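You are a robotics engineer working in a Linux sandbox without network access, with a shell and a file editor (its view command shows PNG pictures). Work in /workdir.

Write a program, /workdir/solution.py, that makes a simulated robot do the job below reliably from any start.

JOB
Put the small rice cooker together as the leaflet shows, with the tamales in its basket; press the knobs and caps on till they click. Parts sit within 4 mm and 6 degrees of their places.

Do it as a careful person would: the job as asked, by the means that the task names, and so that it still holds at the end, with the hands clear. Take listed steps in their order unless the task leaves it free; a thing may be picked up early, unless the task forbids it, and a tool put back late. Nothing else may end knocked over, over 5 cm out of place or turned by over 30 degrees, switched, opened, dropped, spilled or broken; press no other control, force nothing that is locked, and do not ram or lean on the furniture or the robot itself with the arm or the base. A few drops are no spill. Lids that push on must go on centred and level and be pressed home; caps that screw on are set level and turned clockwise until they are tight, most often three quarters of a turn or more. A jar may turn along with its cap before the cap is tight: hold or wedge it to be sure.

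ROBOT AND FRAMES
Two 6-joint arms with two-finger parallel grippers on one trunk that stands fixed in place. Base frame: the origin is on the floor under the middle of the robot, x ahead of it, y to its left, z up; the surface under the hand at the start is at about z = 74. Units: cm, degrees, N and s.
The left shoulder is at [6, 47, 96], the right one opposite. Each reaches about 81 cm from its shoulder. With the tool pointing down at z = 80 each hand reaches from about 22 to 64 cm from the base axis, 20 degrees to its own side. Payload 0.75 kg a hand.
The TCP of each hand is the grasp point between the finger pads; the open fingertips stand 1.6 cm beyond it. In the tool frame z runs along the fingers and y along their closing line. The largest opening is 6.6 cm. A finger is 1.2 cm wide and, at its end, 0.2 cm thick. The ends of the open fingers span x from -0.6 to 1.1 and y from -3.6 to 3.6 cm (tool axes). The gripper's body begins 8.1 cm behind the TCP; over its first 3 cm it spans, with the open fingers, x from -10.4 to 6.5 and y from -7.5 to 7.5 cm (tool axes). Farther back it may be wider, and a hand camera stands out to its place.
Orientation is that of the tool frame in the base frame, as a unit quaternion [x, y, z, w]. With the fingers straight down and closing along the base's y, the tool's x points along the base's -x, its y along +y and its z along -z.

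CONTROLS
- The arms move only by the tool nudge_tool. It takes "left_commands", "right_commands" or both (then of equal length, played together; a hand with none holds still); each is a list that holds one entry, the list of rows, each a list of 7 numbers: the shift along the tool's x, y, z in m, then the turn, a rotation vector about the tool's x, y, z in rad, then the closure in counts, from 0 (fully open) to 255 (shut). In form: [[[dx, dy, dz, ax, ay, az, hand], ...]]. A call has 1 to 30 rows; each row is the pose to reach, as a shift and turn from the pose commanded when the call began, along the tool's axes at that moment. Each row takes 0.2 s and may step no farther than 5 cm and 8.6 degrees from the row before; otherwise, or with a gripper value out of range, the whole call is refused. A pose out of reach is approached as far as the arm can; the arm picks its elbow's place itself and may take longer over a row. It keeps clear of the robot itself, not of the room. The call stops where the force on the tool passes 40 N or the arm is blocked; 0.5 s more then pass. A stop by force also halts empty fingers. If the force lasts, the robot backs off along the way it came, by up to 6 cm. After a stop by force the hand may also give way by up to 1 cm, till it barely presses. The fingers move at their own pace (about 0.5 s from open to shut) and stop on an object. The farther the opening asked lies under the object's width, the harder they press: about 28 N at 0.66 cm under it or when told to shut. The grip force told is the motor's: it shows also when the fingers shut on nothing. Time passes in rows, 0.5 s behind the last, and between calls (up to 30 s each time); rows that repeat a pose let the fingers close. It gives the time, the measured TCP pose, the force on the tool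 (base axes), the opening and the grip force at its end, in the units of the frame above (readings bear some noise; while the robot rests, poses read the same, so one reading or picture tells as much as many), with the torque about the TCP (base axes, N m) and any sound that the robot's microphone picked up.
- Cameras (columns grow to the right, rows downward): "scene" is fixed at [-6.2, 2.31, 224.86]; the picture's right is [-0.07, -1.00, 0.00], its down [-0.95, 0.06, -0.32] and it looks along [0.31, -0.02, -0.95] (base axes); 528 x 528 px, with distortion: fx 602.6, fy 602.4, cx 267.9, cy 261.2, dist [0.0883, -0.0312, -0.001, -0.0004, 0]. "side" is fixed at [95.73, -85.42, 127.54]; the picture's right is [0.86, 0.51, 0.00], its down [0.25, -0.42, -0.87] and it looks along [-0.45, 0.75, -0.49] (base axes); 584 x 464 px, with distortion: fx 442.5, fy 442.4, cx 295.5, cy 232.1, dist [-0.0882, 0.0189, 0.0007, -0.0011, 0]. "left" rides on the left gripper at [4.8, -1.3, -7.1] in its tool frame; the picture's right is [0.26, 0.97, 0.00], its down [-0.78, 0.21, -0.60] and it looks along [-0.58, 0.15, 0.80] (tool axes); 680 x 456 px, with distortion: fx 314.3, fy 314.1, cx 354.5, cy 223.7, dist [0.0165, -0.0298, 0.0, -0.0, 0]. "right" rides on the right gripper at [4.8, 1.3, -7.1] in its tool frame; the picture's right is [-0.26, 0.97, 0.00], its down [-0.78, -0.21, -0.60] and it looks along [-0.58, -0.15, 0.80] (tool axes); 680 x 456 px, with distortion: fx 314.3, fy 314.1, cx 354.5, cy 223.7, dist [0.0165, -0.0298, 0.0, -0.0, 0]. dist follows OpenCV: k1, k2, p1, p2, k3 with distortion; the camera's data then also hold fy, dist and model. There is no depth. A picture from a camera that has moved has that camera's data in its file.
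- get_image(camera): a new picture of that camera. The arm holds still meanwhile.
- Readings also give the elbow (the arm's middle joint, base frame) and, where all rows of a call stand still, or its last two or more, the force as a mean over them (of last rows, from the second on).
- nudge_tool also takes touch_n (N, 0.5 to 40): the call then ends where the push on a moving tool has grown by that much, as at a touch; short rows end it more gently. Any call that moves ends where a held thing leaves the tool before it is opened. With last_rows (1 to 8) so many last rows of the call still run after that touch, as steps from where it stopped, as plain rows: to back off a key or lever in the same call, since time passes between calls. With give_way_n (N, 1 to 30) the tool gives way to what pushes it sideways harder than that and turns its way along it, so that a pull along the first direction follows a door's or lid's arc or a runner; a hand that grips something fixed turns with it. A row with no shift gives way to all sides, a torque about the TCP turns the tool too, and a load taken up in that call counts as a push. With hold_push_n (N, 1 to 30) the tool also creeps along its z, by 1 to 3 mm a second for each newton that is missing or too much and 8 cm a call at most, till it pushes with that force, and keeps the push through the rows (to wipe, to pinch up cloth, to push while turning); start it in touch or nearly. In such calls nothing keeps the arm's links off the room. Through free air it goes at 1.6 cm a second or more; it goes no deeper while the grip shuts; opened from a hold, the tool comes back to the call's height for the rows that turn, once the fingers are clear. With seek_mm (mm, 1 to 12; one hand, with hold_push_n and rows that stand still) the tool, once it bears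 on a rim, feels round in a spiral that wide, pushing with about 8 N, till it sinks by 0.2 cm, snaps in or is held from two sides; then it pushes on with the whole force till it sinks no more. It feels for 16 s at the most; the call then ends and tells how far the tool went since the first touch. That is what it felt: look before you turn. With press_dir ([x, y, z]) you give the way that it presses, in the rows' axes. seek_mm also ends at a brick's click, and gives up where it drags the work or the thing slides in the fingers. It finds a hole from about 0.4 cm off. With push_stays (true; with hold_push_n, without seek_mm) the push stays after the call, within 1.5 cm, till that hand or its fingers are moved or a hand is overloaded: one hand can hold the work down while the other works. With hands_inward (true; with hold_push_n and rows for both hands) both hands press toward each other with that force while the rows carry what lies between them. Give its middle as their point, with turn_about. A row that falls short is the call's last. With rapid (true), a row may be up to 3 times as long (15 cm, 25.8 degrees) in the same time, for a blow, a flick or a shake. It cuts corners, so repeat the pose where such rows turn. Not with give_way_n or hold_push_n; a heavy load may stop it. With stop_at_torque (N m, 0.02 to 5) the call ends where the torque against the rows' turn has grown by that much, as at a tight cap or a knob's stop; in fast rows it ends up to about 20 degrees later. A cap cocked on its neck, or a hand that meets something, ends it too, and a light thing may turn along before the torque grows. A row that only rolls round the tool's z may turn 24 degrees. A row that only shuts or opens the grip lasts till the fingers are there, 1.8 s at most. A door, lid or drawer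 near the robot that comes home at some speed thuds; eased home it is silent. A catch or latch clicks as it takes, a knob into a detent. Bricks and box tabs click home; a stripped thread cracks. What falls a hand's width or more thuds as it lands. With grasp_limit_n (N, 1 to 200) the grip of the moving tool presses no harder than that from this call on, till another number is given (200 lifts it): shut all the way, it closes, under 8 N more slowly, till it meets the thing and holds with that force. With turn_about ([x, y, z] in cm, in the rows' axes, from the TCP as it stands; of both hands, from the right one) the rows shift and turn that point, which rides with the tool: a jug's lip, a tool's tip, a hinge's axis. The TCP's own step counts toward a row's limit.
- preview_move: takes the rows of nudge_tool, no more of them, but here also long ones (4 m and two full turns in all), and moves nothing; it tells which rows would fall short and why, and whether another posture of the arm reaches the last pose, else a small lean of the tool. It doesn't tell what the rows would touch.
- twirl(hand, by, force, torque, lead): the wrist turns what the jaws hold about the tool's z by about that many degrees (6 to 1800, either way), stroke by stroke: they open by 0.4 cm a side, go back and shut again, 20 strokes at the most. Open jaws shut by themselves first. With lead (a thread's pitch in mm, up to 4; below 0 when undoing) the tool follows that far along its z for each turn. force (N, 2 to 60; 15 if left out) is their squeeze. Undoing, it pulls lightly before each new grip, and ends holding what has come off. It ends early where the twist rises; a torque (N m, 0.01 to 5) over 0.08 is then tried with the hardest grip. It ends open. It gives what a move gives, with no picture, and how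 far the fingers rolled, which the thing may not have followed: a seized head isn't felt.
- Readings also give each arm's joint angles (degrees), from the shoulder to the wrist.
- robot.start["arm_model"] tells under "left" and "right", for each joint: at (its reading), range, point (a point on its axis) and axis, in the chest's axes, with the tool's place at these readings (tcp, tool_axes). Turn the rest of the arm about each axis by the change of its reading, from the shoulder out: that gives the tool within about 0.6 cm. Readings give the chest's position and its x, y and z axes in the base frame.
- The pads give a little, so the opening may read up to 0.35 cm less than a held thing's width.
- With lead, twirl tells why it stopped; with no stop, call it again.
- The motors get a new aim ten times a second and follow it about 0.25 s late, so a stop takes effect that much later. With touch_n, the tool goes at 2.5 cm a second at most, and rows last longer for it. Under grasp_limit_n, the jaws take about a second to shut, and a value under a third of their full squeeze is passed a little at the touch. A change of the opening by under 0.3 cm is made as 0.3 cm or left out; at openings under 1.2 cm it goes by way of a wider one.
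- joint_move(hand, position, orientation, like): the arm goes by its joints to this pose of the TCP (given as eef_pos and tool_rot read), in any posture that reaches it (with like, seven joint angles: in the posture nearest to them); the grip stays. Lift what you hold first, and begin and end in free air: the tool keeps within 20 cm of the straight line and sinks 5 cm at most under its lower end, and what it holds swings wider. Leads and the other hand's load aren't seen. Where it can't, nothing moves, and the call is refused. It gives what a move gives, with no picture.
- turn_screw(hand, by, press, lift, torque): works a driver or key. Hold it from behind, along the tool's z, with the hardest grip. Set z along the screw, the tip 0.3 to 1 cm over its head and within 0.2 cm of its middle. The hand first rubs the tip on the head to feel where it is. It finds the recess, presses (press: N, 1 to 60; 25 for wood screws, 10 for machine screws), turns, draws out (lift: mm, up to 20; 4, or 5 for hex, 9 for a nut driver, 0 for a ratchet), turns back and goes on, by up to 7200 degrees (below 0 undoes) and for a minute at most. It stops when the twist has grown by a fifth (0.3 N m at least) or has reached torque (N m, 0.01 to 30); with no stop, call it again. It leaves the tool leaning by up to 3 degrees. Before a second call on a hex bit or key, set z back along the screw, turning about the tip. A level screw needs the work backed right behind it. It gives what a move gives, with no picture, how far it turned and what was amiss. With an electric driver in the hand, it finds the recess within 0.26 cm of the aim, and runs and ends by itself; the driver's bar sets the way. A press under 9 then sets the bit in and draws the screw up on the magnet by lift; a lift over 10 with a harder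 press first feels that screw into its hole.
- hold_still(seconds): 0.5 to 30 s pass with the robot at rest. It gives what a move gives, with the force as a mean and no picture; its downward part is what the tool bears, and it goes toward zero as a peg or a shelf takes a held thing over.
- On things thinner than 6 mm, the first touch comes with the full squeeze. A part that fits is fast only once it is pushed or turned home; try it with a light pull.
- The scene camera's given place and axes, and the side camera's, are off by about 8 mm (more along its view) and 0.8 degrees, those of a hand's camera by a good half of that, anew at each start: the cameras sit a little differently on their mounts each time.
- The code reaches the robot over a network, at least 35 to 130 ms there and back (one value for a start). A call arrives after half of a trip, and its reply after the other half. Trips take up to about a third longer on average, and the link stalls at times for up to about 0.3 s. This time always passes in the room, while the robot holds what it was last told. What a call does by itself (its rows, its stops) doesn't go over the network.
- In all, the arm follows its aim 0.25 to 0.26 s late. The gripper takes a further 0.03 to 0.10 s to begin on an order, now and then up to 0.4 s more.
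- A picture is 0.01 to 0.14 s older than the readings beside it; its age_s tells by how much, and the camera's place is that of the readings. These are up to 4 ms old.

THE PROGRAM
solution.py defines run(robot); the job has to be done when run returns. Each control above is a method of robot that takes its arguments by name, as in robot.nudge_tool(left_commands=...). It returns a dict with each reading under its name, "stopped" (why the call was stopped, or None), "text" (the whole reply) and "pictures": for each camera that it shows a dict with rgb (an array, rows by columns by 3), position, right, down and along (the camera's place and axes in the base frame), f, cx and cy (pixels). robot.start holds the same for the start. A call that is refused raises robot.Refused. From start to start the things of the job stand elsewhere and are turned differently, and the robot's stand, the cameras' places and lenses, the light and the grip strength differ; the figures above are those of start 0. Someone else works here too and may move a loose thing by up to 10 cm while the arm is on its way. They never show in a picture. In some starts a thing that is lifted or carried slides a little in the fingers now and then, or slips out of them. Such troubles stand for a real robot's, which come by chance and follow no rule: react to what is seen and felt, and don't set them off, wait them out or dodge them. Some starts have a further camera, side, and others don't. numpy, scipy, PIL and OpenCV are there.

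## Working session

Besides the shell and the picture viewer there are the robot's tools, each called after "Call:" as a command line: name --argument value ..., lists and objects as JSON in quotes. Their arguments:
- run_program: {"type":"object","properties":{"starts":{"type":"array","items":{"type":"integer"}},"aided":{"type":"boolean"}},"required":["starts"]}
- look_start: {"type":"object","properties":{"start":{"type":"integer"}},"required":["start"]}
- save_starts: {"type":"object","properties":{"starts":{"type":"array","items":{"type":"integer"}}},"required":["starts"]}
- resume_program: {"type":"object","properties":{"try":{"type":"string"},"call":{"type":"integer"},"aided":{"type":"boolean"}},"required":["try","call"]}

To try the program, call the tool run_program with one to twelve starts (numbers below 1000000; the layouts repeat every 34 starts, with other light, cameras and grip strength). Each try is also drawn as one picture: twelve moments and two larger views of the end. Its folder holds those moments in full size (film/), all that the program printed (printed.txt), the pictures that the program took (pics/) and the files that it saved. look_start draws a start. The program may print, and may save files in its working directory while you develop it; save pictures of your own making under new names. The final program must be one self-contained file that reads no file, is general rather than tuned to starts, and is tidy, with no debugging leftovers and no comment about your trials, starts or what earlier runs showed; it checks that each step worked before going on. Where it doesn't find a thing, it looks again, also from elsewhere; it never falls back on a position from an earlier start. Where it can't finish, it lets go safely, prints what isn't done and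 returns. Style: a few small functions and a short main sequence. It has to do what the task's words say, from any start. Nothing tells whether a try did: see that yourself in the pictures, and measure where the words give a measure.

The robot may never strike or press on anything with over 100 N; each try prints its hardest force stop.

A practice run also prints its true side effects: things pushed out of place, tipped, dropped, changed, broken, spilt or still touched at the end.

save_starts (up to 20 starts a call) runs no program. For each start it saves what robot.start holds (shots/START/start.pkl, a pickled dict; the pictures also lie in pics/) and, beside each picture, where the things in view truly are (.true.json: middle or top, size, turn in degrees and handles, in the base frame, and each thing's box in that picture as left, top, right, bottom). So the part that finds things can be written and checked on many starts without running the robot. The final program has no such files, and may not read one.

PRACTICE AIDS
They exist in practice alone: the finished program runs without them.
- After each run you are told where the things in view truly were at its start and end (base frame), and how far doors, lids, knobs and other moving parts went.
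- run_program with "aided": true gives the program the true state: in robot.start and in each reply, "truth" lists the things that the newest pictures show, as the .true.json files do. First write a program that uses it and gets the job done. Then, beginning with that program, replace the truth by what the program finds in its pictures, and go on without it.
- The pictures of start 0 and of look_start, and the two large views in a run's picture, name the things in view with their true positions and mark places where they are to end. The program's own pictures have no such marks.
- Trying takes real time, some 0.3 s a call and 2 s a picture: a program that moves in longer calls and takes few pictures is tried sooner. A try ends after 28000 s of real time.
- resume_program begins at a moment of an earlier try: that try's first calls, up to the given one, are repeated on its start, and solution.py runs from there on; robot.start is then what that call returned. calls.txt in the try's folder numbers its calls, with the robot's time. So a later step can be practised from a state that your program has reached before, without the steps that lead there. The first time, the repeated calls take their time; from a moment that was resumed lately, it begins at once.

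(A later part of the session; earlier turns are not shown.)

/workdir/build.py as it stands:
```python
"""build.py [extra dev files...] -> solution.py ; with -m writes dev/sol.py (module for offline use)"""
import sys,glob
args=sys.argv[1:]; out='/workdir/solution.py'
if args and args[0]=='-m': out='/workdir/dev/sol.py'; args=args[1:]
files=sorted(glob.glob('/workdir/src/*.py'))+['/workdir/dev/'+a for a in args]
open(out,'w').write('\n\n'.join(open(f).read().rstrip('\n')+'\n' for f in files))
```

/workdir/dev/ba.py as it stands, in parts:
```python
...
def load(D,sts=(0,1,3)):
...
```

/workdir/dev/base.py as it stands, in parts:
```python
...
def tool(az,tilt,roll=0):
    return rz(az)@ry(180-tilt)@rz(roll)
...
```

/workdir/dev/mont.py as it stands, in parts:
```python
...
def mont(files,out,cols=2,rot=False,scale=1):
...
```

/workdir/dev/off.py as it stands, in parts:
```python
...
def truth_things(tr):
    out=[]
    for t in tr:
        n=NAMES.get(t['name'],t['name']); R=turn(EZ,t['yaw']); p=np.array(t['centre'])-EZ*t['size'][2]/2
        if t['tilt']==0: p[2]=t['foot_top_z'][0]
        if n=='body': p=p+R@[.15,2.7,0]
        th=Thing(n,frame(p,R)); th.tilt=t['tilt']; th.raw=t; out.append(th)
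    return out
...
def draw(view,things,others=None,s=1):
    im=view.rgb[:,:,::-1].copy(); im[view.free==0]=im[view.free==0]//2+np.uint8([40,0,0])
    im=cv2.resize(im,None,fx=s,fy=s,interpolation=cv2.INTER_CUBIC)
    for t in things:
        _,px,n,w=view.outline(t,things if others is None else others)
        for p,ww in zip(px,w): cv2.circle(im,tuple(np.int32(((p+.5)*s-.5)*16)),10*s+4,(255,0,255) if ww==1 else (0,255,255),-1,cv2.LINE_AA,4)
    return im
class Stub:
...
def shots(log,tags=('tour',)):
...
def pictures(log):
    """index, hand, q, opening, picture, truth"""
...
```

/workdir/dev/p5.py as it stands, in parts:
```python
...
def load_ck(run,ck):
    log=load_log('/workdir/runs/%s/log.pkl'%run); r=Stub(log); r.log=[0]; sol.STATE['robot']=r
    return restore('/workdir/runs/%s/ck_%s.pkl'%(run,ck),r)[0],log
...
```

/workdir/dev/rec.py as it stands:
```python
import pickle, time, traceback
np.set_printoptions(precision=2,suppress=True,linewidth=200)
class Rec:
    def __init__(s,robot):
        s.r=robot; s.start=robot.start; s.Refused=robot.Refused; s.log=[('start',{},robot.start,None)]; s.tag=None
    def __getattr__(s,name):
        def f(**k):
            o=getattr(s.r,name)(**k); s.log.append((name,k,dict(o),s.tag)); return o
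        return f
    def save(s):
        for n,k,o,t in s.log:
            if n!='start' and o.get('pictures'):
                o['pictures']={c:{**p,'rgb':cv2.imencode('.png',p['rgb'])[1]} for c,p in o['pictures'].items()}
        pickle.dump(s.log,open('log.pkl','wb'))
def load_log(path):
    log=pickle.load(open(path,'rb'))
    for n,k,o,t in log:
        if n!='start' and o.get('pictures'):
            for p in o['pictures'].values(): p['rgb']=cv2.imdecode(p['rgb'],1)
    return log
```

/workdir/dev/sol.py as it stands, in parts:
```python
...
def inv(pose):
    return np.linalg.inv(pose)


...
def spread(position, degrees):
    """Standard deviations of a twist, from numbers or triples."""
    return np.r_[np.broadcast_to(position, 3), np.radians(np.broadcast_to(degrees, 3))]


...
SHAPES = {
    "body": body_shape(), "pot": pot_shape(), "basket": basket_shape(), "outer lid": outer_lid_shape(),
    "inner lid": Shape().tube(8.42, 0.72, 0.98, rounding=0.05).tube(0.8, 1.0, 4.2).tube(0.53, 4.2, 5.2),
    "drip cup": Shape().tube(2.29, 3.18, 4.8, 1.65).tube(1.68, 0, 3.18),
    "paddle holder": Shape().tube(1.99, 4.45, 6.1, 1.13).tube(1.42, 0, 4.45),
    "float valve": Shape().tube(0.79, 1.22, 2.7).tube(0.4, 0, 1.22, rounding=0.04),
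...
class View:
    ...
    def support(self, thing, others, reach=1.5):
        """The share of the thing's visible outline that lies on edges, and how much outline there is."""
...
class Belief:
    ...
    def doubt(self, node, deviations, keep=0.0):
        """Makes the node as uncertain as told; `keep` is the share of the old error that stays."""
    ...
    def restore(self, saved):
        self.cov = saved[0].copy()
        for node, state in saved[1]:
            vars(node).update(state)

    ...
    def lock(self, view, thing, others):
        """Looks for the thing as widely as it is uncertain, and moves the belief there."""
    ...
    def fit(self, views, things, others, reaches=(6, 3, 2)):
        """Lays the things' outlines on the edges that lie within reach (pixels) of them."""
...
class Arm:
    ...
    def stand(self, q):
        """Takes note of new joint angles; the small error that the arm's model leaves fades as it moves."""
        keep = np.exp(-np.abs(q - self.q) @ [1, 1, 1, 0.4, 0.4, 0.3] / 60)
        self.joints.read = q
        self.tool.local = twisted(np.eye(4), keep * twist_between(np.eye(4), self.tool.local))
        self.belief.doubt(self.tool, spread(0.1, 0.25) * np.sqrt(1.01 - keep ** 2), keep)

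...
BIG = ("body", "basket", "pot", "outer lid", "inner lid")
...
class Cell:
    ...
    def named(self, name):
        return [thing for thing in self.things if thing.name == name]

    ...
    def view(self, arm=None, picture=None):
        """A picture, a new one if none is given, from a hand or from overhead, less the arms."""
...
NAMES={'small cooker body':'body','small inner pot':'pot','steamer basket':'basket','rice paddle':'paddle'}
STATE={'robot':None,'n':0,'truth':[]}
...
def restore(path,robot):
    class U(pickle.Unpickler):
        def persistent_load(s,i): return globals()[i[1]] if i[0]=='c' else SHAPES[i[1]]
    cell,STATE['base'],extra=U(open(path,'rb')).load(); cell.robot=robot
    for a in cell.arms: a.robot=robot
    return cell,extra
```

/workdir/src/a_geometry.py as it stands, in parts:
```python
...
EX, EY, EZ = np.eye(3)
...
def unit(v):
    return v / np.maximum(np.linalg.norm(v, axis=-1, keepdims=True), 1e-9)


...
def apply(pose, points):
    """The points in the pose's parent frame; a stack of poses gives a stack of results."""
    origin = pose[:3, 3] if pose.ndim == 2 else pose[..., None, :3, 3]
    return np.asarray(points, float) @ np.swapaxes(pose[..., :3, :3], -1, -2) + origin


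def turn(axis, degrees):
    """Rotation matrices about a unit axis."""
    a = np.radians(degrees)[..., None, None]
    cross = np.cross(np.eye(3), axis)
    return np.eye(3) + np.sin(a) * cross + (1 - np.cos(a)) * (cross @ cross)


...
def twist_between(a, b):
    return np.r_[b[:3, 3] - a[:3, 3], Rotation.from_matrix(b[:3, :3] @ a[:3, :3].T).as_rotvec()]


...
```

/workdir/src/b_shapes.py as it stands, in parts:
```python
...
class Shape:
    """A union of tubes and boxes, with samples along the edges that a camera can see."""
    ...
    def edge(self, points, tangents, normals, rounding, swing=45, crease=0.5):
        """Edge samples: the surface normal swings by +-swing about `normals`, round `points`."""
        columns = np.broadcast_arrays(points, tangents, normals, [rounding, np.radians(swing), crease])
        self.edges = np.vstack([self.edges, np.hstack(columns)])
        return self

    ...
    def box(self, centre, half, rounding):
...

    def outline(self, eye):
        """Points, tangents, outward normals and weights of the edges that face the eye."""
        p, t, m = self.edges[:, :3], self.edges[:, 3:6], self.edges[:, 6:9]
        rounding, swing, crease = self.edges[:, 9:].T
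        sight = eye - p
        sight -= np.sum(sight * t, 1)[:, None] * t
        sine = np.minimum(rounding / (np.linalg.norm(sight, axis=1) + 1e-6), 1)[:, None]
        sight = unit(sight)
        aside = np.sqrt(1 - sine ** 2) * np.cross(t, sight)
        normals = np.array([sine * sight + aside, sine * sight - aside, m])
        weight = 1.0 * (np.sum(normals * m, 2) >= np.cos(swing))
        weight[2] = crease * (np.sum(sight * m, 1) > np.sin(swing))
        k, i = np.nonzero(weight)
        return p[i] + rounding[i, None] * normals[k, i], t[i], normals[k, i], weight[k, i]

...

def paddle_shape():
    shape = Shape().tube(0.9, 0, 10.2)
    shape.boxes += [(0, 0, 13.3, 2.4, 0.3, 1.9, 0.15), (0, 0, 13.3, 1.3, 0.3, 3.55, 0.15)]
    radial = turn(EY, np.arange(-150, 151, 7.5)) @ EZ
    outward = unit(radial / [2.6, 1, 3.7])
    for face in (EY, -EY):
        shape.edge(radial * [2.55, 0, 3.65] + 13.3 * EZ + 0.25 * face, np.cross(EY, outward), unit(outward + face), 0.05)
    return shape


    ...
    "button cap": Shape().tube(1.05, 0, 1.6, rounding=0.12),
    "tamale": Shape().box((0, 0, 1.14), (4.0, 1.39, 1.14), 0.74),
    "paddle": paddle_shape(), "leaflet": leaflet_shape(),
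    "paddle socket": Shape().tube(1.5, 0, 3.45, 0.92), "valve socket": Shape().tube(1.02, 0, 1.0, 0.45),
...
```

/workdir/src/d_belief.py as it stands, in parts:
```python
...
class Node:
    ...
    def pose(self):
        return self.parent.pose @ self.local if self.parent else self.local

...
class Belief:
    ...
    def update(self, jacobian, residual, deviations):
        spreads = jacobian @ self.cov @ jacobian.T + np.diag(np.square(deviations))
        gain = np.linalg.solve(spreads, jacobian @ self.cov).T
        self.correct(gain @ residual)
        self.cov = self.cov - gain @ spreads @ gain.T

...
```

```bash
cd /workdir; python - <<'E'
import re
p='src/b_shapes.py'; s=open(p).read()
s=s.replace('''    def outline(self, eye):
        """Points, tangents, outward normals and weights of the edges that face the eye."""''','''    def outline(self, eye):
        """Points, tangents, outward normals and weights of the edges that face the eye."""''')
s=s.replace('''def paddle_shape():''','''def tamale_shape():
    shape = Shape().box((0, 0, 1.14), (4.0, 1.39, 1.14), 0.74)
    for corner in np.array(list(itertools.product((-1, 1), repeat=3))):
        tangents = turn(unit(corner), np.arange(0, 180, 15)) @ unit(np.cross(corner, EZ))
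        shape.edge(corner * [3.26, 0.65, 0.4] + 1.14 * EZ, tangents, unit(corner), 0.74, 40, 0)
    return shape


def paddle_shape():''')
s=s.replace('''    "tamale": Shape().box((0, 0, 1.14), (4.0, 1.39, 1.14), 0.74),
    "paddle": paddle_shape(),''','''    "tamale": tamale_shape(), "paddle": paddle_shape(),''')
open(p,'w').write(s)
E
python build.py -m rec.py dbg.py; cd dev; cat > v1.py <<'E'
"""collects the pictures at the cooker with arm states and truth: v1.py -> /tmp/shots.pkl"""
from p5 import *
def collect(run):
    c,log=load_ck(run,'4'); out=[]; T={}
    P={p[0]:p for p in pictures(log)}
    tags={int(f.split('/d')[-1][:3]):f.split('_')[-1][:-4] for f in sorted(glob.glob('/workdir/runs/%s/d*.jpg'%run))}
    for i,(n,k,o,t) in enumerate(log):
        now={}
        for x in o.get('truth') or []: now.setdefault(x['name'],[]).append(x)
        T.update(now)
        if tags.get(i) in('over','placed') and i-1 in P:
            out.append((run,i,tags[i],[(h,qs,{k:v for k,v in last.items() if k not in('pictures','truth')},{**pic,'rgb':cv2.imencode('.png',pic['rgb'])[1]}) for _,h,qs,last,pic,_ in (P[i-1],P[i])],[x for xs in T.values() for x in xs]))
    return out
if __name__=='__main__':
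    A=[]
    for r in sorted(glob.glob('/workdir/runs/%s_start*'%sys.argv[1])): A+=collect(r.split('/')[-1]); print(r,len(A))
    pickle.dump(A,open('/tmp/shots.pkl','wb'))
E
OMP_NUM_THREADS=1 python v1.py 013; ls -la /tmp/shots.pkl
```

```text
/workdir/runs/013_start11 27
/workdir/runs/013_start18 48
/workdir/runs/013_start19 66
/workdir/runs/013_start21 93
/workdir/runs/013_start23 102
/workdir/runs/013_start29 126
/workdir/runs/013_start30 153
/workdir/runs/013_start33 189
/workdir/runs/013_start5 207
/workdir/runs/013_start9 234
-rw-r--r-- 1 agent agent 195543308 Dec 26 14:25 /tmp/shots.pkl
```

```bash
cd /workdir/dev; cat > v2.py <<'E'
from p5 import *
import sol
sol.note=lambda *a:None
A=pickle.load(open('/tmp/shots.pkl','rb')); CK={}
def setup(shot):
    run,i,tag,pics,tr=shot
    if run not in CK:
        r=Stub([(0,0,{})]); r.log=[0]; sol.STATE['robot']=r
        CK[run]=(r,)
    c=restore('/workdir/runs/%s/ck_4.pkl'%run,CK[run][0])[0]
    old=c.named('body')[0].pose
    ths=truth_things([x for x in tr if NAMES.get(x['name'],x['name']) in SHAPES])
    body=[t for t in ths if t.name=='body'][0]
    for t in ths: t.local=old@inv(body.pose)@t.local if t is not body else t.local
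    body.local=old
    c.things=ths; views=[]
    for h,qs,last,pic in pics:
        for a in c.arms:
            a.reply=last; a.stand(qs[a.name]); a.held=None
    for a in c.arms: a.tool.local=np.eye(4); c.belief.doubt(a.tool,spread(.1,.25))
    for h,qs,last,pic in pics: views.append(c.view(c.arms[h=='right'],{**pic,'rgb':cv2.imdecode(pic['rgb'],1)}))
    return c,views
def stage(shot):
    z={}
    for x in shot[4]: z.setdefault(NAMES.get(x['name'],x['name']),[]).append(x['centre'][2])
    return 'outer lid' if z['outer lid'][0]>85 else 'inner lid' if z['inner lid'][0]>85 else 'tamale' if max(z.get('tamale',[0]))>85 else 'basket' if z['basket'][0]>85 else 'pot'
def true_fit(c,views,names):
    b=c.belief; ths=[t for t in c.things if t.name in names and t.tilt<1]
    for t in ths: b.doubt(t,spread(.03,(.2,.2,.3)))
    for v in views:
        for t in ths:
            if t.name in BIG: b.lock(v,t,c.things)
    b.fit(views,ths,c.things,(12,7,4,2.5))
if __name__=='__main__':
    S=[s for s in A if stage(s)=='tamale' and s[2]=='placed']; print(len(S)); ims=[]
    for s in S[1::5]:
        c,views=setup(s); true_fit(c,views,('body','pot','basket'))
        ims.append(draw(views[0],c.things)[::-1,::-1])
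    mont(ims[:6],'/workdir/v/a.png',2)
E
OMP_NUM_THREADS=1 python v2.py
```

```text
29
```

View /workdir/v/a.png

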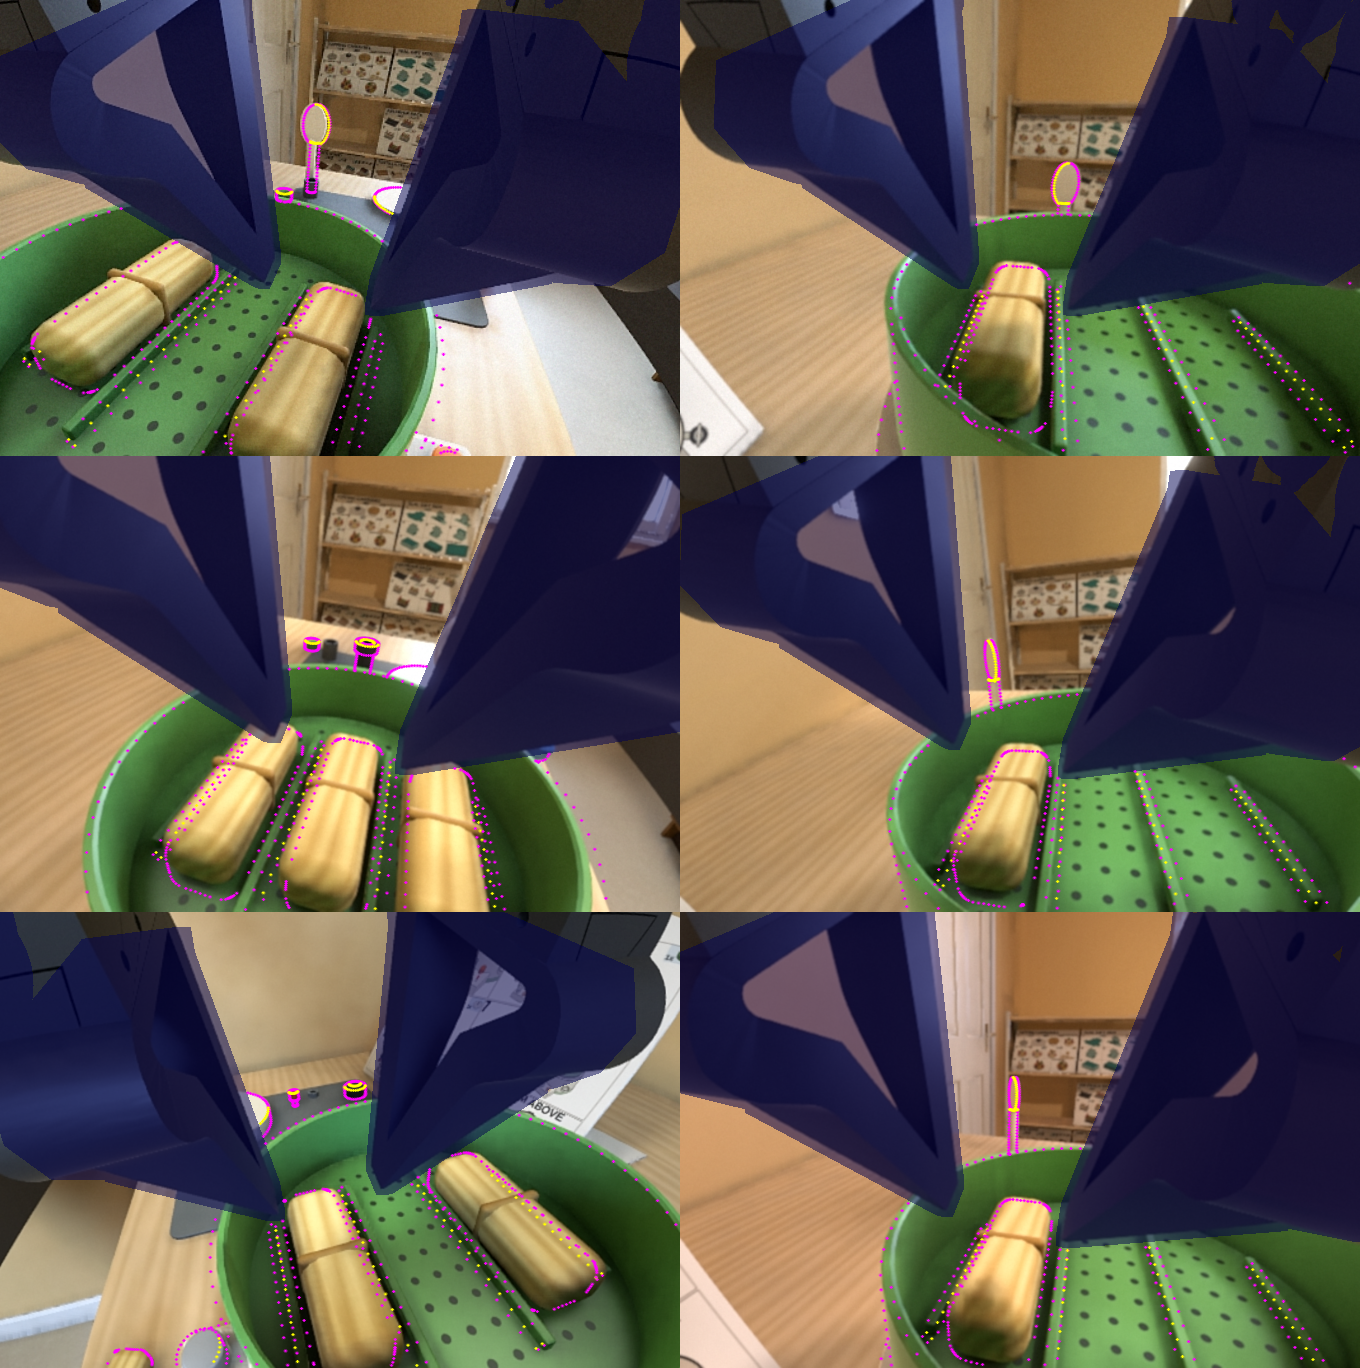

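```bash
cd /workdir/dev; cat > v3.py <<'E'
from v2 import *
S=[s for s in A if stage(s)=='tamale' and s[2]=='placed']
ims=[]
for s in (S[11],S[16]):
    c,views=setup(s); v=views[0]; im=v.rgb[::-1,::-1,::-1][170:,60:]; ims.append(cv2.resize(np.uint8(255*(im/255)**.8),None,fx=2.4,fy=2.4,interpolation=cv2.INTER_CUBIC))
mont(ims,'/workdir/v/a.png',1)
E
OMP_NUM_THREADS=1 python v3.py
```

```text
(no output)
```

View /workdir/v/a.png

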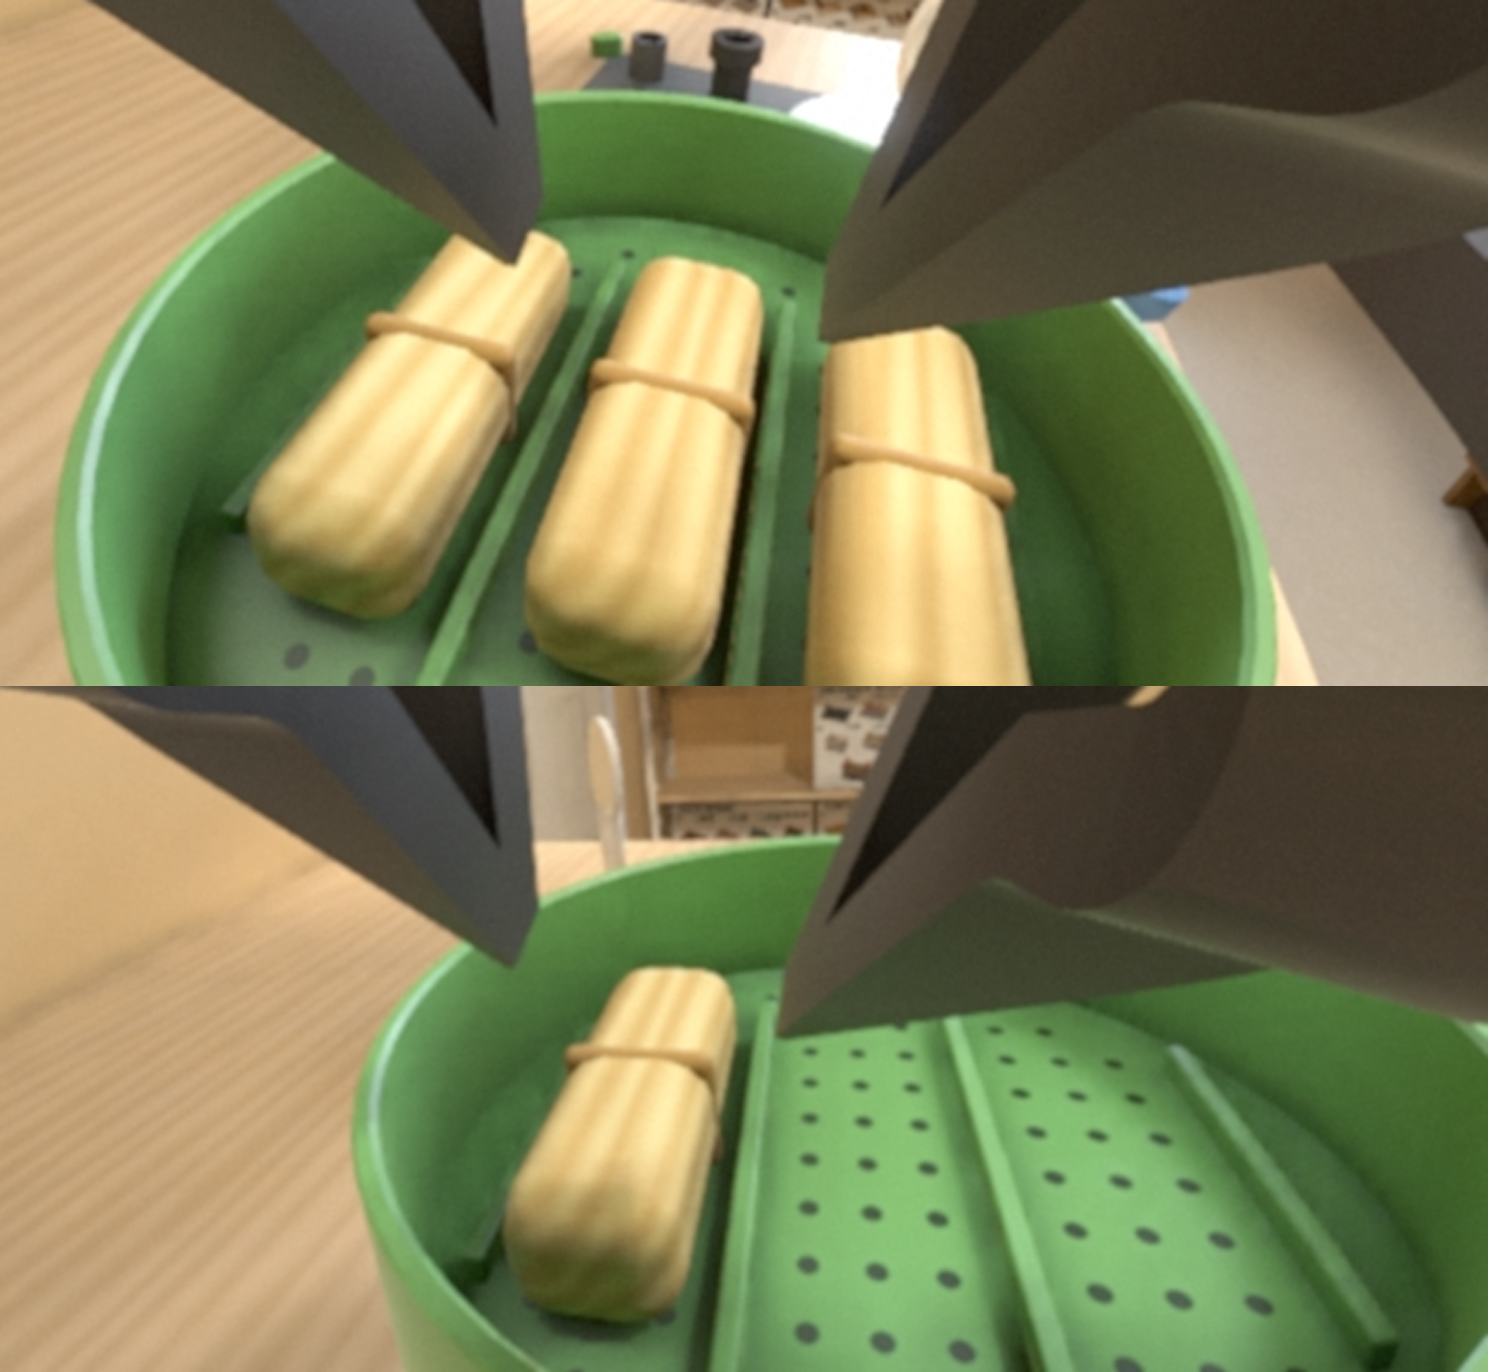

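```bash
cd /workdir/dev; cat > v3.py <<'E'
from v2 import *
S=[s for s in A if stage(s)=='tamale' and s[2]=='placed']
ims=[]
for s in (S[1],S[11]):
    c,views=setup(s); v=views[0]; print(s[:3]); B=c.named('basket')[0]; print(B.pose, B.raw, c.named('body')[0].raw)
    ims.append(draw(v,[B]+c.named('tamale'),c.things)[::-1,::-1])
    arm=[a for a in c.arms if a.camera is v.camera][0]
    c.belief.doubt(arm.tool,spread(.5,1)); c.belief.lock(v,B,c.things)
    for k in range(3): c.belief.doubt(arm.tool,spread(.5,1)); c.belief.fit([v],[B]+c.named('tamale'),c.things,(20,12,7,4,2.5))
    print(twist_between(np.eye(4),arm.tool.local)*[1,1,1,57,57,57])
    ims.append(draw(v,[B]+c.named('tamale'),c.things)[::-1,::-1])
mont(ims,'/workdir/v/a.png',2)
E
OMP_NUM_THREADS=1 python v3.py
```

```text
('013_start11', 187, 'placed')
[[-0.05  1.   -0.   50.88]
 [-1.   -0.05  0.    0.66]
 [ 0.    0.    1.   86.39]
 [ 0.    0.    0.    1.  ]] {'name': 'steamer basket', 'centre': [50.8, -0.1, 89.1], 'size': [16.8, 16.8, 5.0], 'yaw': -93.0, 'tilt': 0, 'foot_top_z': [86.6, 91.6]} {'name': 'small cooker body', 'centre': [48.5, -0.1, 79.7], 'size': [23.1, 24.6, 11.5], 'yaw': -88.0, 'tilt': 0, 'foot_top_z': [74.0, 85.5]}
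[ 0.37 -0.48 -0.1   0.2  -0.65  0.84]
('013_start21', 218, 'placed')
[[ 0.02  1.   -0.   48.36]
 [-1.    0.02 -0.   -0.5 ]
 [-0.    0.    1.   86.49]
 [ 0.    0.    0.    1.  ]] {'name': 'steamer basket', 'centre': [49.3, -0.8, 89.1], 'size': [16.8, 16.8, 5.0], 'yaw': -89.0, 'tilt': 0, 'foot_top_z': [86.6, 91.6]} {'name': 'small cooker body', 'centre': [47.0, -0.8, 79.7], 'size': [23.1, 24.6, 11.5], 'yaw': -91.0, 'tilt': 0, 'foot_top_z': [74.0, 85.5]}
[ 0.61 -0.57  0.01 -0.4  -1.78 -0.43]
```

View /workdir/v/a.png

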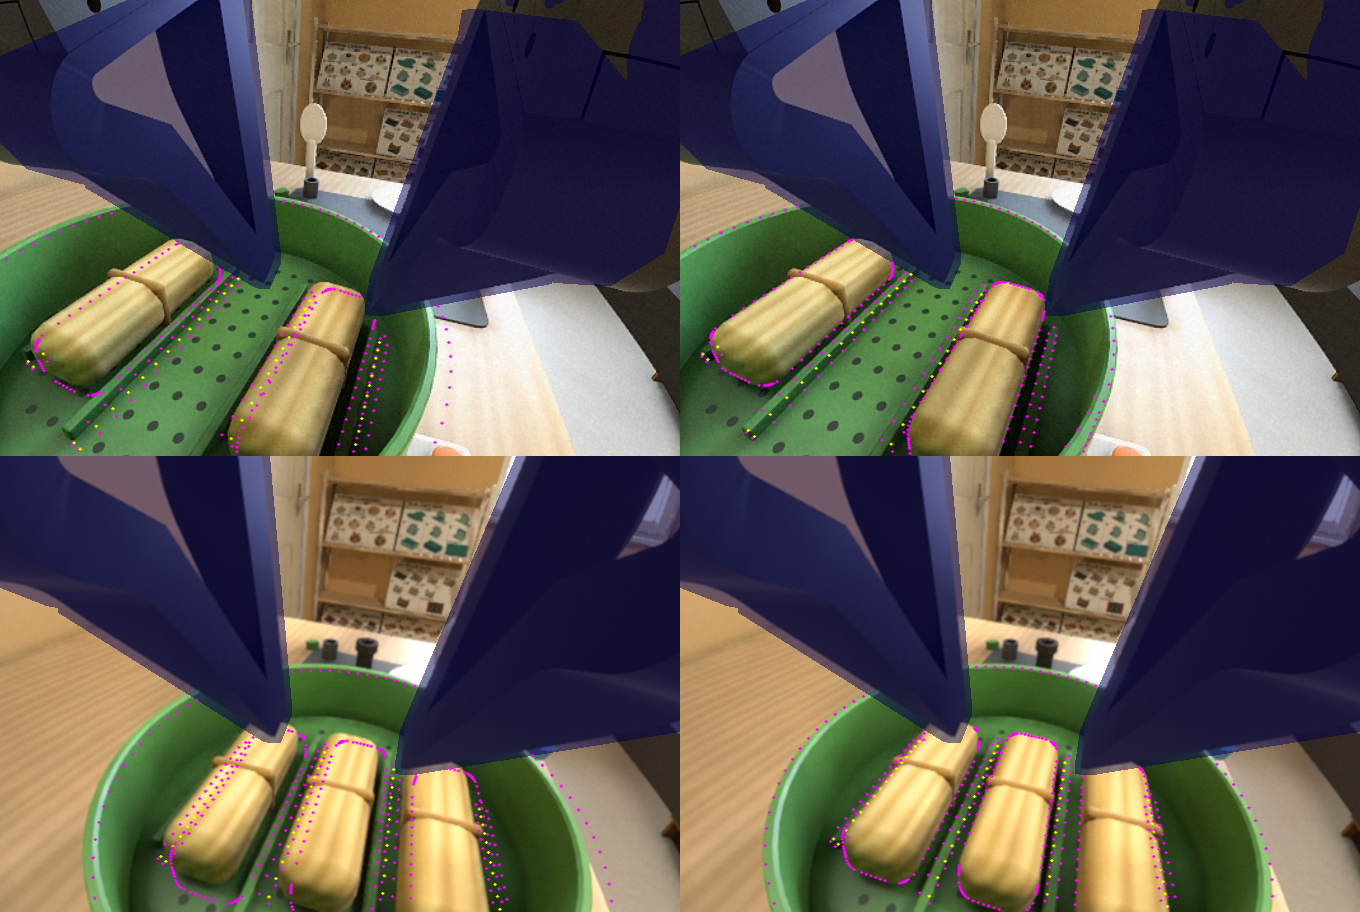

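```bash
cd /workdir/dev; cat > v3.py <<'E'
from v2 import *
S=[s for s in A if stage(s)=='tamale' and s[2]=='placed']
for s in S:
    c,views=setup(s); B=c.named('basket')[0]; line='%s %d'%(s[0][9:],s[1])
    if B.tilt>0: continue
    for v in views:
        arm=[a for a in c.arms if a.camera is v.camera][0]; before=arm.tool.pose
        ths=[t for t in c.things if t.tilt==0 and t.name in('basket','tamale','body','pot')]
        for t in c.belief.slots:
            if t is not arm.tool: c.belief.doubt(t,np.ones(6)*1e-4)
        c.belief.doubt(arm.tool,spread(.5,.4)); c.belief.lock(v,B,c.things)
        for k in range(3): c.belief.doubt(arm.tool,spread(.3,.3)); c.belief.fit([v],ths,c.things,(16,10,6,4,2.5))
        d=(inv(B.pose)@arm.tool.pose@inv(before)@B.pose); e=B.pose[:3,:3]@(apply(d,[0,0,3])-[0,0,3])
        line+=' | %s %s %s %.2f'%(arm.name[0],e,np.degrees(twist_between(before,arm.tool.pose)[3:]).round(1),v.support(B,c.things)[0])
    print(line)
E
OMP_NUM_THREADS=1 python v3.py | sed -E 's/ +/ /g'
```

```text
11 162 | l [-0.47 0.25 -0.11] [-0.2 -0.7 -0.2] 0.73 | r [-0.39 0.29 -0.09] [ 0.1 -0.3 -0.1] 0.72
11 187 | l [-0.51 0.26 -0.04] [-0.4 -0.1 -0.7] 0.67 | r [-0.39 0.29 -0.12] [ 0.2 -0.1 -0. ] 0.72
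11 228 | r [-0.37 0.07 0.15] [-0. 0.2 -0.3] 0.50 | l [-0.34 0.23 -0.01] [-0.3 -0.2 -0.3] 0.71
18 162 | l [ 0.03 -0.32 -0.06] [-0.2 -0.7 -0. ] 0.68 | r [-0.02 -0.22 -0.11] [ 0. -0.1 0. ] 0.65
18 187 | l [ 0.03 -0.35 -0.01] [-0.1 -0.1 -0.2] 0.62 | r [-0.02 -0.24 -0.04] [-0.1 0.1 0.2] 0.73
18 211 | l [ 0.05 -0.24 0.05] [-0.3 0.4 -0. ] 0.65 | r [-0.02 -0.26 -0.04] [ 0.1 -0.1 0.2] 0.70
19 192 | l [-0.5 0.21 -0.18] [-0.2 -0.9 0.4] 0.56 | r [-0.53 0.29 -0.15] [ 0. -0.3 0.7] 0.72
19 218 | l [-0.39 0.23 -0.1 ] [-0.5 0.2 0.7] 0.59 | r [-0.48 0.28 -0.1 ] [ 0. -0.3 0.5] 0.72
19 251 | l [-0.4 0.22 -0.14] [-0.4 -0.6 0.7] 0.56 | r [-0.47 0.26 -0.07] [ 0.1 -0.2 0.4] 0.69
21 164 | l [-0.58 0.37 -0.14] [-0.1 -0.4 0.3] 0.63 | r [-0.64 0.34 -0.07] [-0.1 -0.5 0.5] 0.72
21 191 | l [-0.55 0.36 -0.1 ] [0.3 0.4 0.2] 0.61 | r [-0.6 0.34 -0.06] [ 0. -0.3 0.5] 0.76
21 218 | l [-0.55 0.35 -0.14] [-0.4 0.1 0.5] 0.51 | r [-0.53 0.3 -0.03] [ 0.1 -0.1 0.1] 0.71
23 163 | l [-0.65 0.13 -0.11] [-0. -0.5 0. ] 0.70 | r [-0.55 0.16 -0.05] [ 0.1 -0.3 0. ] 0.76
29 169 | l [-0.54 0.25 -0.13] [0. 0.1 0.2] 0.66 | r [-0.61 0.4 -0.06] [ 0.2 -0.1 0.3] 0.70
29 195 | l [-0.51 0.36 -0.08] [-0.2 0.5 -0.1] 0.72 | r [-0.6 0.43 0.01] [ 0.2 -0.4 0.2] 0.71
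29 221 | r [-0.54 0.39 0. ] [ 0.3 -0.1 0.2] 0.72 | l [-0.54 0.34 -0.01] [-0.4 0.2 -0.1] 0.70
30 192 | l [-0.57 0.28 -0.13] [ 0.2 0.1 -0. ] 0.54 | r [-0.65 0.41 0.03] [ 0. -0.3 0.3] 0.69
30 217 | l [-0.58 0.4 -0.13] [-0.3 0.2 0.2] 0.63 | r [-0.61 0.39 -0.03] [-0. -0.2 0.2] 0.71
30 242 | l [-0.54 0.45 -0.11] [-0. -0.2 -0. ] 0.61 | r [-0.64 0.39 0.08] [ 0.2 -0.2 0.1] 0.74
33 174 | l [-0.49 0.07 -0.12] [-0.3 -0.3 -0. ] 0.66 | r [-0.5 0.21 -0.14] [ 0.1 -0.3 0.1] 0.69
33 201 | l [-0.48 0.13 -0.01] [-0.3 0. -0.3] 0.65 | r [-0.48 0.18 -0.12] [ 0.1 -0.2 0.2] 0.69
33 224 | r [-0.35 0.14 -0.02] [ 0. -0.2 0. ] 0.60 | l [-0.36 0.11 -0.08] [-0.1 0. -0. ] 0.62
33 249 | r [-0.4 0.09 0.05] [ 0.3 -0.4 0.2] 0.64 | l [-0.3 0.11 -0.12] [-0.2 -0. 0.1] 0.59
33 294 | r [-0.4 0.08 -0.03] [ 0.1 -0.4 0.5] 0.61 | l [-0.37 0.18 -0.1 ] [-0. -0.2 -0.2] 0.61
9 187 | l [-0.45 0.12 -0.09] [-0.1 -0.1 -0.5] 0.60 | r [-0.54 0.25 0.01] [ 0.2 -0.2 0.4] 0.72
9 213 | l [-0.45 0.15 -0.09] [-0.2 0.3 -0. ] 0.65 | r [-0.55 0.28 -0. ] [ 0.3 -0.1 0.1] 0.76
9 238 | l [-0.47 0.15 -0.08] [-0.4 -0.2 -0.2] 0.64 | r [-0.56 0.2 0.03] [ 0.2 -0.3 0.3] 0.77
```

```bash
cd /workdir/dev; cat > v4.py <<'E'
from v2 import *
S=[s for s in A if stage(s)=='tamale' and s[2]=='placed']; seen=set(); ims=[]
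for s in S:
    if s[0] in seen: continue
    seen.add(s[0]); c,views=setup(s); k=restore('/workdir/runs/%s/ck_4.pkl'%s[0],CK[s[0]][0])[0]
    b=k.named('body')[0].pose
    print(s[0],b[:3,3],c.named('body')[0].raw['centre'],*[(n,(inv(b)@k.named(n)[0].pose)[:3,3],(inv(b)@c.named(n)[0].pose)[:3,3]) for n in('pot','basket')])
    if len(ims)<2: ims.append(draw(views[1],c.things,s=2)[::-1,::-1][300:,300:1100])
mont(ims,'/workdir/v/a.png',2)
E
OMP_NUM_THREADS=1 python v4.py | sed -E 's/ +/ /g; s/array//g'
```

```text
013_start11 [51.29 0.58 73.79] [48.5, -0.1, 79.7] ('pot', ([ 0.19, -0.08, 4.01]), ([ 0.04, -0.21, 4. ])) ('basket', ([ 0.18, 0.13, 12.48]), ([ 0.03, -0.4 , 12.6 ]))
013_start18 [50.22 8.02 73.81] [47.3, 8.1, 79.7] ('pot', ([ 0.23, -0.05, 3.94]), ([0.15, 0. , 4. ])) ('basket', ([ 0.17, -0.11, 12.66]), ([ 0.25, -0.1 , 12.6 ]))
013_start19 [50.45 -0.26 73.73] [47.7, -0.7, 79.7] ('pot', ([ 0. , -0.12, 3.97]), ([-0.16, -0.1 , 4. ])) ('basket', ([ 0.03, -0.15, 12.45]), ([-0.27, -0.29, 12.6 ]))
013_start21 [48.81 -0.68 73.89] [47.0, -0.8, 79.7] ('pot', ([-0.01, 0.17, 3.97]), ([-0.09, -0.2 , 4. ])) ('basket', ([ 0.16, 0.11, 12.58]), ([-0.19, -0.4 , 12.6 ]))
013_start23 [50.03 -1.69 73.88] [47.5, -1.5, 79.7] ('pot', ([-0.07, 0.02, 3.99]), ([ 0.04, -0.11, 4. ])) ('basket', ([ 0.1 , -0.05, 12.64]), ([ 0.03, -0.3 , 12.6 ]))
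013_start29 [50.89 -3.71 73.81] [48.7, -4.0, 79.7] ('pot', ([0.07, 0.33, 3.91]), ([0.05, 0.21, 4. ])) ('basket', ([ 0. , 0.54, 12.84]), ([ 0.05, 0.11, 12.6 ]))
013_start30 [49.61 -2.94 73.75] [47.1, -3.8, 79.7] ('pot', ([0.08, 0.33, 3.93]), ([-0.15, 0.2 , 4. ])) ('basket', ([ 0.11, 0.46, 12.29]), ([-0.25, 0.31, 12.6 ]))
013_start33 [50.58 -0.75 73.81] [48.1, -0.6, 79.7] ('pot', ([ 0.11, -0.04, 4.04]), ([ 0.2 , -0.09, 4. ])) ('basket', ([ 0.07, 0.02, 12.55]), ([ 0. , -0.1, 12.6]))
013_start5 [48.96 -0.8 73.79] [46.8, -1.7, 79.7] ('pot', ([ 0.09, -0.02, 4.03]), ([ 0.06, -0.19, 4. ])) ('basket', ([ 0.19, 0.17, 12.76]), ([-0.42, -0.81, 13.2 ]))
013_start9 [50.93 -0.09 73.75] [48.7, -0.4, 79.7] ('pot', ([-0.08, -0.25, 3.93]), ([ 0.04, -0.01, 4. ])) ('basket', ([-0.05, -0.11, 12.55]), ([-0.06, -0.2 , 12.6 ]))
```

View /workdir/v/a.png

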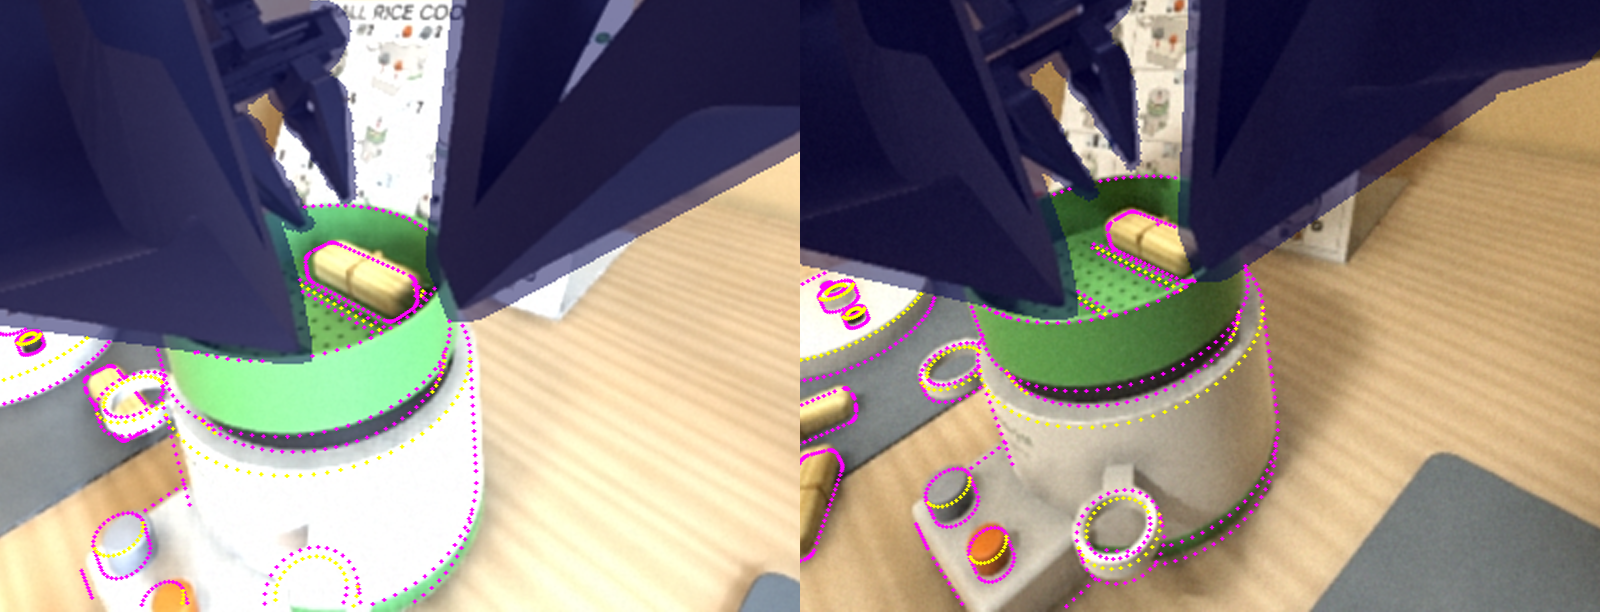

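```bash
cd /workdir/dev; cat > q8.py <<'E'
import sys,glob,pickle,numpy as np
for run in sorted(glob.glob('/workdir/runs/%s'%sys.argv[1])):
    log=pickle.load(open(run+'/log.pkl','rb')); print(run.split('/')[-1])
    for name in sys.argv[2:]:
        last=None; out=[]
        for i,(n,k,o,t) in enumerate(log):
            for x in o.get('truth') or []:
                if name in x['name']:
                    s=(tuple(x['centre']),x['yaw'],x['tilt'])
                    if s!=last and (x['centre'][2]>78): out.append('%d:%.1f,%.1f,%.1f|%d|%d'%(i,*s[0],s[1],s[2]))
                    last=s
        print('  ',name,' '.join(out[-14:]))
E
python q8.py '013_start11' body pot basket;python q8.py '013_start21' body pot basket; grep -E "checkpoint|placed (pot|bask)" ../runs/013_start21/printed.txt | head -8
```

```text
013_start11
   body 0:48.5,-0.1,79.7|-88|0
   pot 98:51.2,0.2,93.4|-178|1 99:51.2,0.1,93.4|-178|1 102:51.3,-0.3,91.7|-178|0 105:51.2,-0.2,91.3|-178|0 106:51.1,-0.2,90.1|-178|0 107:51.2,-0.2,89.3|-178|1 108:51.0,-0.3,82.9|-177|0 109:51.0,-0.3,82.7|-178|0 159:51.0,-0.2,82.7|-177|0 185:50.9,-0.1,82.7|-178|0 261:51.0,-0.1,82.7|-178|0 262:50.9,-0.1,82.7|-178|0 373:51.0,-0.1,82.7|-178|0 443:50.9,-0.1,82.7|-178|0
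   basket 124:50.8,-0.4,92.7|-89|0 128:51.3,-0.4,91.1|-89|1 129:51.3,-0.4,91.0|-89|1 130:51.3,-0.5,90.9|-89|1 131:51.1,-0.4,90.6|-89|1 132:51.0,-0.3,90.1|-89|1 133:51.1,-0.3,89.2|-89|1 134:51.1,-0.3,89.1|-89|0 159:50.8,-0.2,89.1|-89|0 185:50.8,-0.1,89.1|-93|0 251:50.8,-0.1,89.1|-94|0 261:50.8,-0.2,89.1|-94|0 262:50.8,-0.1,89.1|-93|0 372:50.8,0.0,89.1|-93|0
013_start21
   body 0:47.0,-0.8,79.7|-91|0
   pot 99:49.9,-0.8,93.6|176|0 102:49.6,-1.0,91.9|175|0 104:49.6,-1.0,91.8|175|0 105:49.6,-1.1,91.0|175|0 106:49.5,-1.0,89.9|176|0 107:49.5,-0.9,89.7|176|0 108:49.8,-1.1,83.5|176|1 109:49.6,-1.0,82.9|176|1 110:49.6,-1.0,82.7|176|0 135:49.5,-1.0,82.7|176|0 161:49.4,-1.0,82.7|176|0 162:49.5,-0.9,82.7|177|0 188:49.4,-0.9,82.7|176|0 362:49.5,-0.9,82.7|176|0
   basket 123:55.8,-28.3,78.6|-91|0 125:55.6,-28.2,90.4|-90|1 126:49.3,-1.3,92.3|-89|0 127:49.3,-1.2,92.3|-89|0 128:49.4,-1.2,92.3|-89|0 130:49.5,-1.0,91.4|-89|0 133:49.5,-0.9,90.7|-89|0 134:49.3,-0.9,90.0|-89|0 135:49.3,-0.9,89.7|-90|2 136:49.3,-0.9,89.2|-89|1 137:49.4,-0.9,89.1|-89|0 161:49.3,-0.9,89.1|-89|0 162:49.3,-0.8,89.1|-88|0 188:49.3,-0.8,89.1|-89|0
[37] checkpoint 0 t=63
[63] checkpoint 1 t=112
[87] checkpoint 2 t=150
[113] placed pot 0.70  off [ 0.05  0.22 -0.02] t0.6 y0.0 | err [ 0.25 -0.06 -0.09] T0 z4.0
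[113] checkpoint 3 t=187
[140] placed basket 0.66  off [ 0.17 -0.05 -0.03] t0.7 y1.2 | err [ 0.08 -0.22  0.  ] T0 z8.6
[140] checkpoint 4 t=228
[164] checkpoint 5 t=264
```

```bash
cd /workdir/dev; cat > v4.py <<'E'
from v2 import *
S=[s for s in A if stage(s)=='tamale' and s[2]=='placed']; seen=set(); ims=[]
for s in S:
    if s[0] in seen or s[0].endswith('t5'): continue
    seen.add(s[0]); c,views=setup(s); v=views[1]; arm=[a for a in c.arms if a.camera is v.camera][0]; before=arm.tool.pose; body=c.named('body')[0]
    for t in c.belief.slots:
        if t is not arm.tool: c.belief.doubt(t,np.ones(6)*1e-4)
    line=s[0][9:]
    for names in (('body',),('body','basket','tamale','timer knob','button cap')):
        ths=[t for t in c.things if t.name in names and t.pose[2,3]>77 or t is body]
        for k in range(3): c.belief.doubt(arm.tool,spread(.5,1)); c.belief.fit([v],ths,c.things,(6,4,2.5))
        d=(inv(body.pose)@arm.tool.pose@inv(before)@body.pose)
        line+=' | z0 %s z16 %s %s'%(apply(d,[0,0,0]),apply(d,[0,0,16])-[0,0,16],np.round([v.support(t,c.things,1)[0] for t in (body,c.named('basket')[0])],2))
    print(line)
    if s[0][9:] in('21','29'): ims.append(draw(v,c.things,s=2)[::-1,::-1][300:,300:1100])
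mont(ims,'/workdir/v/a.png',2)
E
OMP_NUM_THREADS=1 python v4.py | sed -E 's/ +/ /g; s/array//g'
```

```text
11 | z0 [-0.29 -0.37 -0.14] z16 [-0.38 -0.25 -0.14] [0.51 0.4 ] | z0 [-0.32 -0.36 -0.05] z16 [-0.28 -0.41 -0.05] [0.48 0.71]
18 | z0 [ 0.27 -0.08 -0.09] z16 [ 0.18 -0.03 -0.09] [0.62 0.41] | z0 [ 0.22 -0. -0.11] z16 [ 0.22 -0.02 -0.11] [0.59 0.57]
19 | z0 [-0.23 -0.49 -0.05] z16 [-0.35 -0.47 -0.05] [0.57 0.34] | z0 [-0.38 -0.4 -0.13] z16 [-0.31 -0.52 -0.13] [0.45 0.71]
21 | z0 [-0.23 -0.57 0.01] z16 [-0.31 -0.53 0.01] [0.62 0.38] | z0 [-0.37 -0.5 -0.06] z16 [-0.33 -0.62 -0.06] [0.56 0.65]
23 | z0 [-0.09 -0.51 -0.02] z16 [-0.16 -0.47 -0.02] [0.64 0.44] | z0 [-0.28 -0.45 -0.08] z16 [-0.22 -0.52 -0.08] [0.58 0.56]
29 | z0 [-0.31 -0.65 0.02] z16 [-0.38 -0.59 0.02] [0.61 0.37] | z0 [-0.52 -0.5 -0.09] z16 [-0.42 -0.59 -0.09] [0.48 0.69]
30 | z0 [-0.41 -0.6 0.02] z16 [-0.48 -0.55 0.02] [0.6 0.41] | z0 [-0.59 -0.46 -0.01] z16 [-0.48 -0.58 -0.01] [0.51 0.64]
33 | z0 [-0.12 -0.49 -0.06] z16 [-0.2 -0.42 -0.06] [0.59 0.4 ] | z0 [-0.27 -0.42 -0.11] z16 [-0.19 -0.51 -0.11] [0.49 0.64]
9 | z0 [-0.2 -0.5 0.07] z16 [-0.27 -0.47 0.07] [0.63 0.42] | z0 [-0.34 -0.43 0.01] z16 [-0.28 -0.52 0.01] [0.56 0.69]
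```

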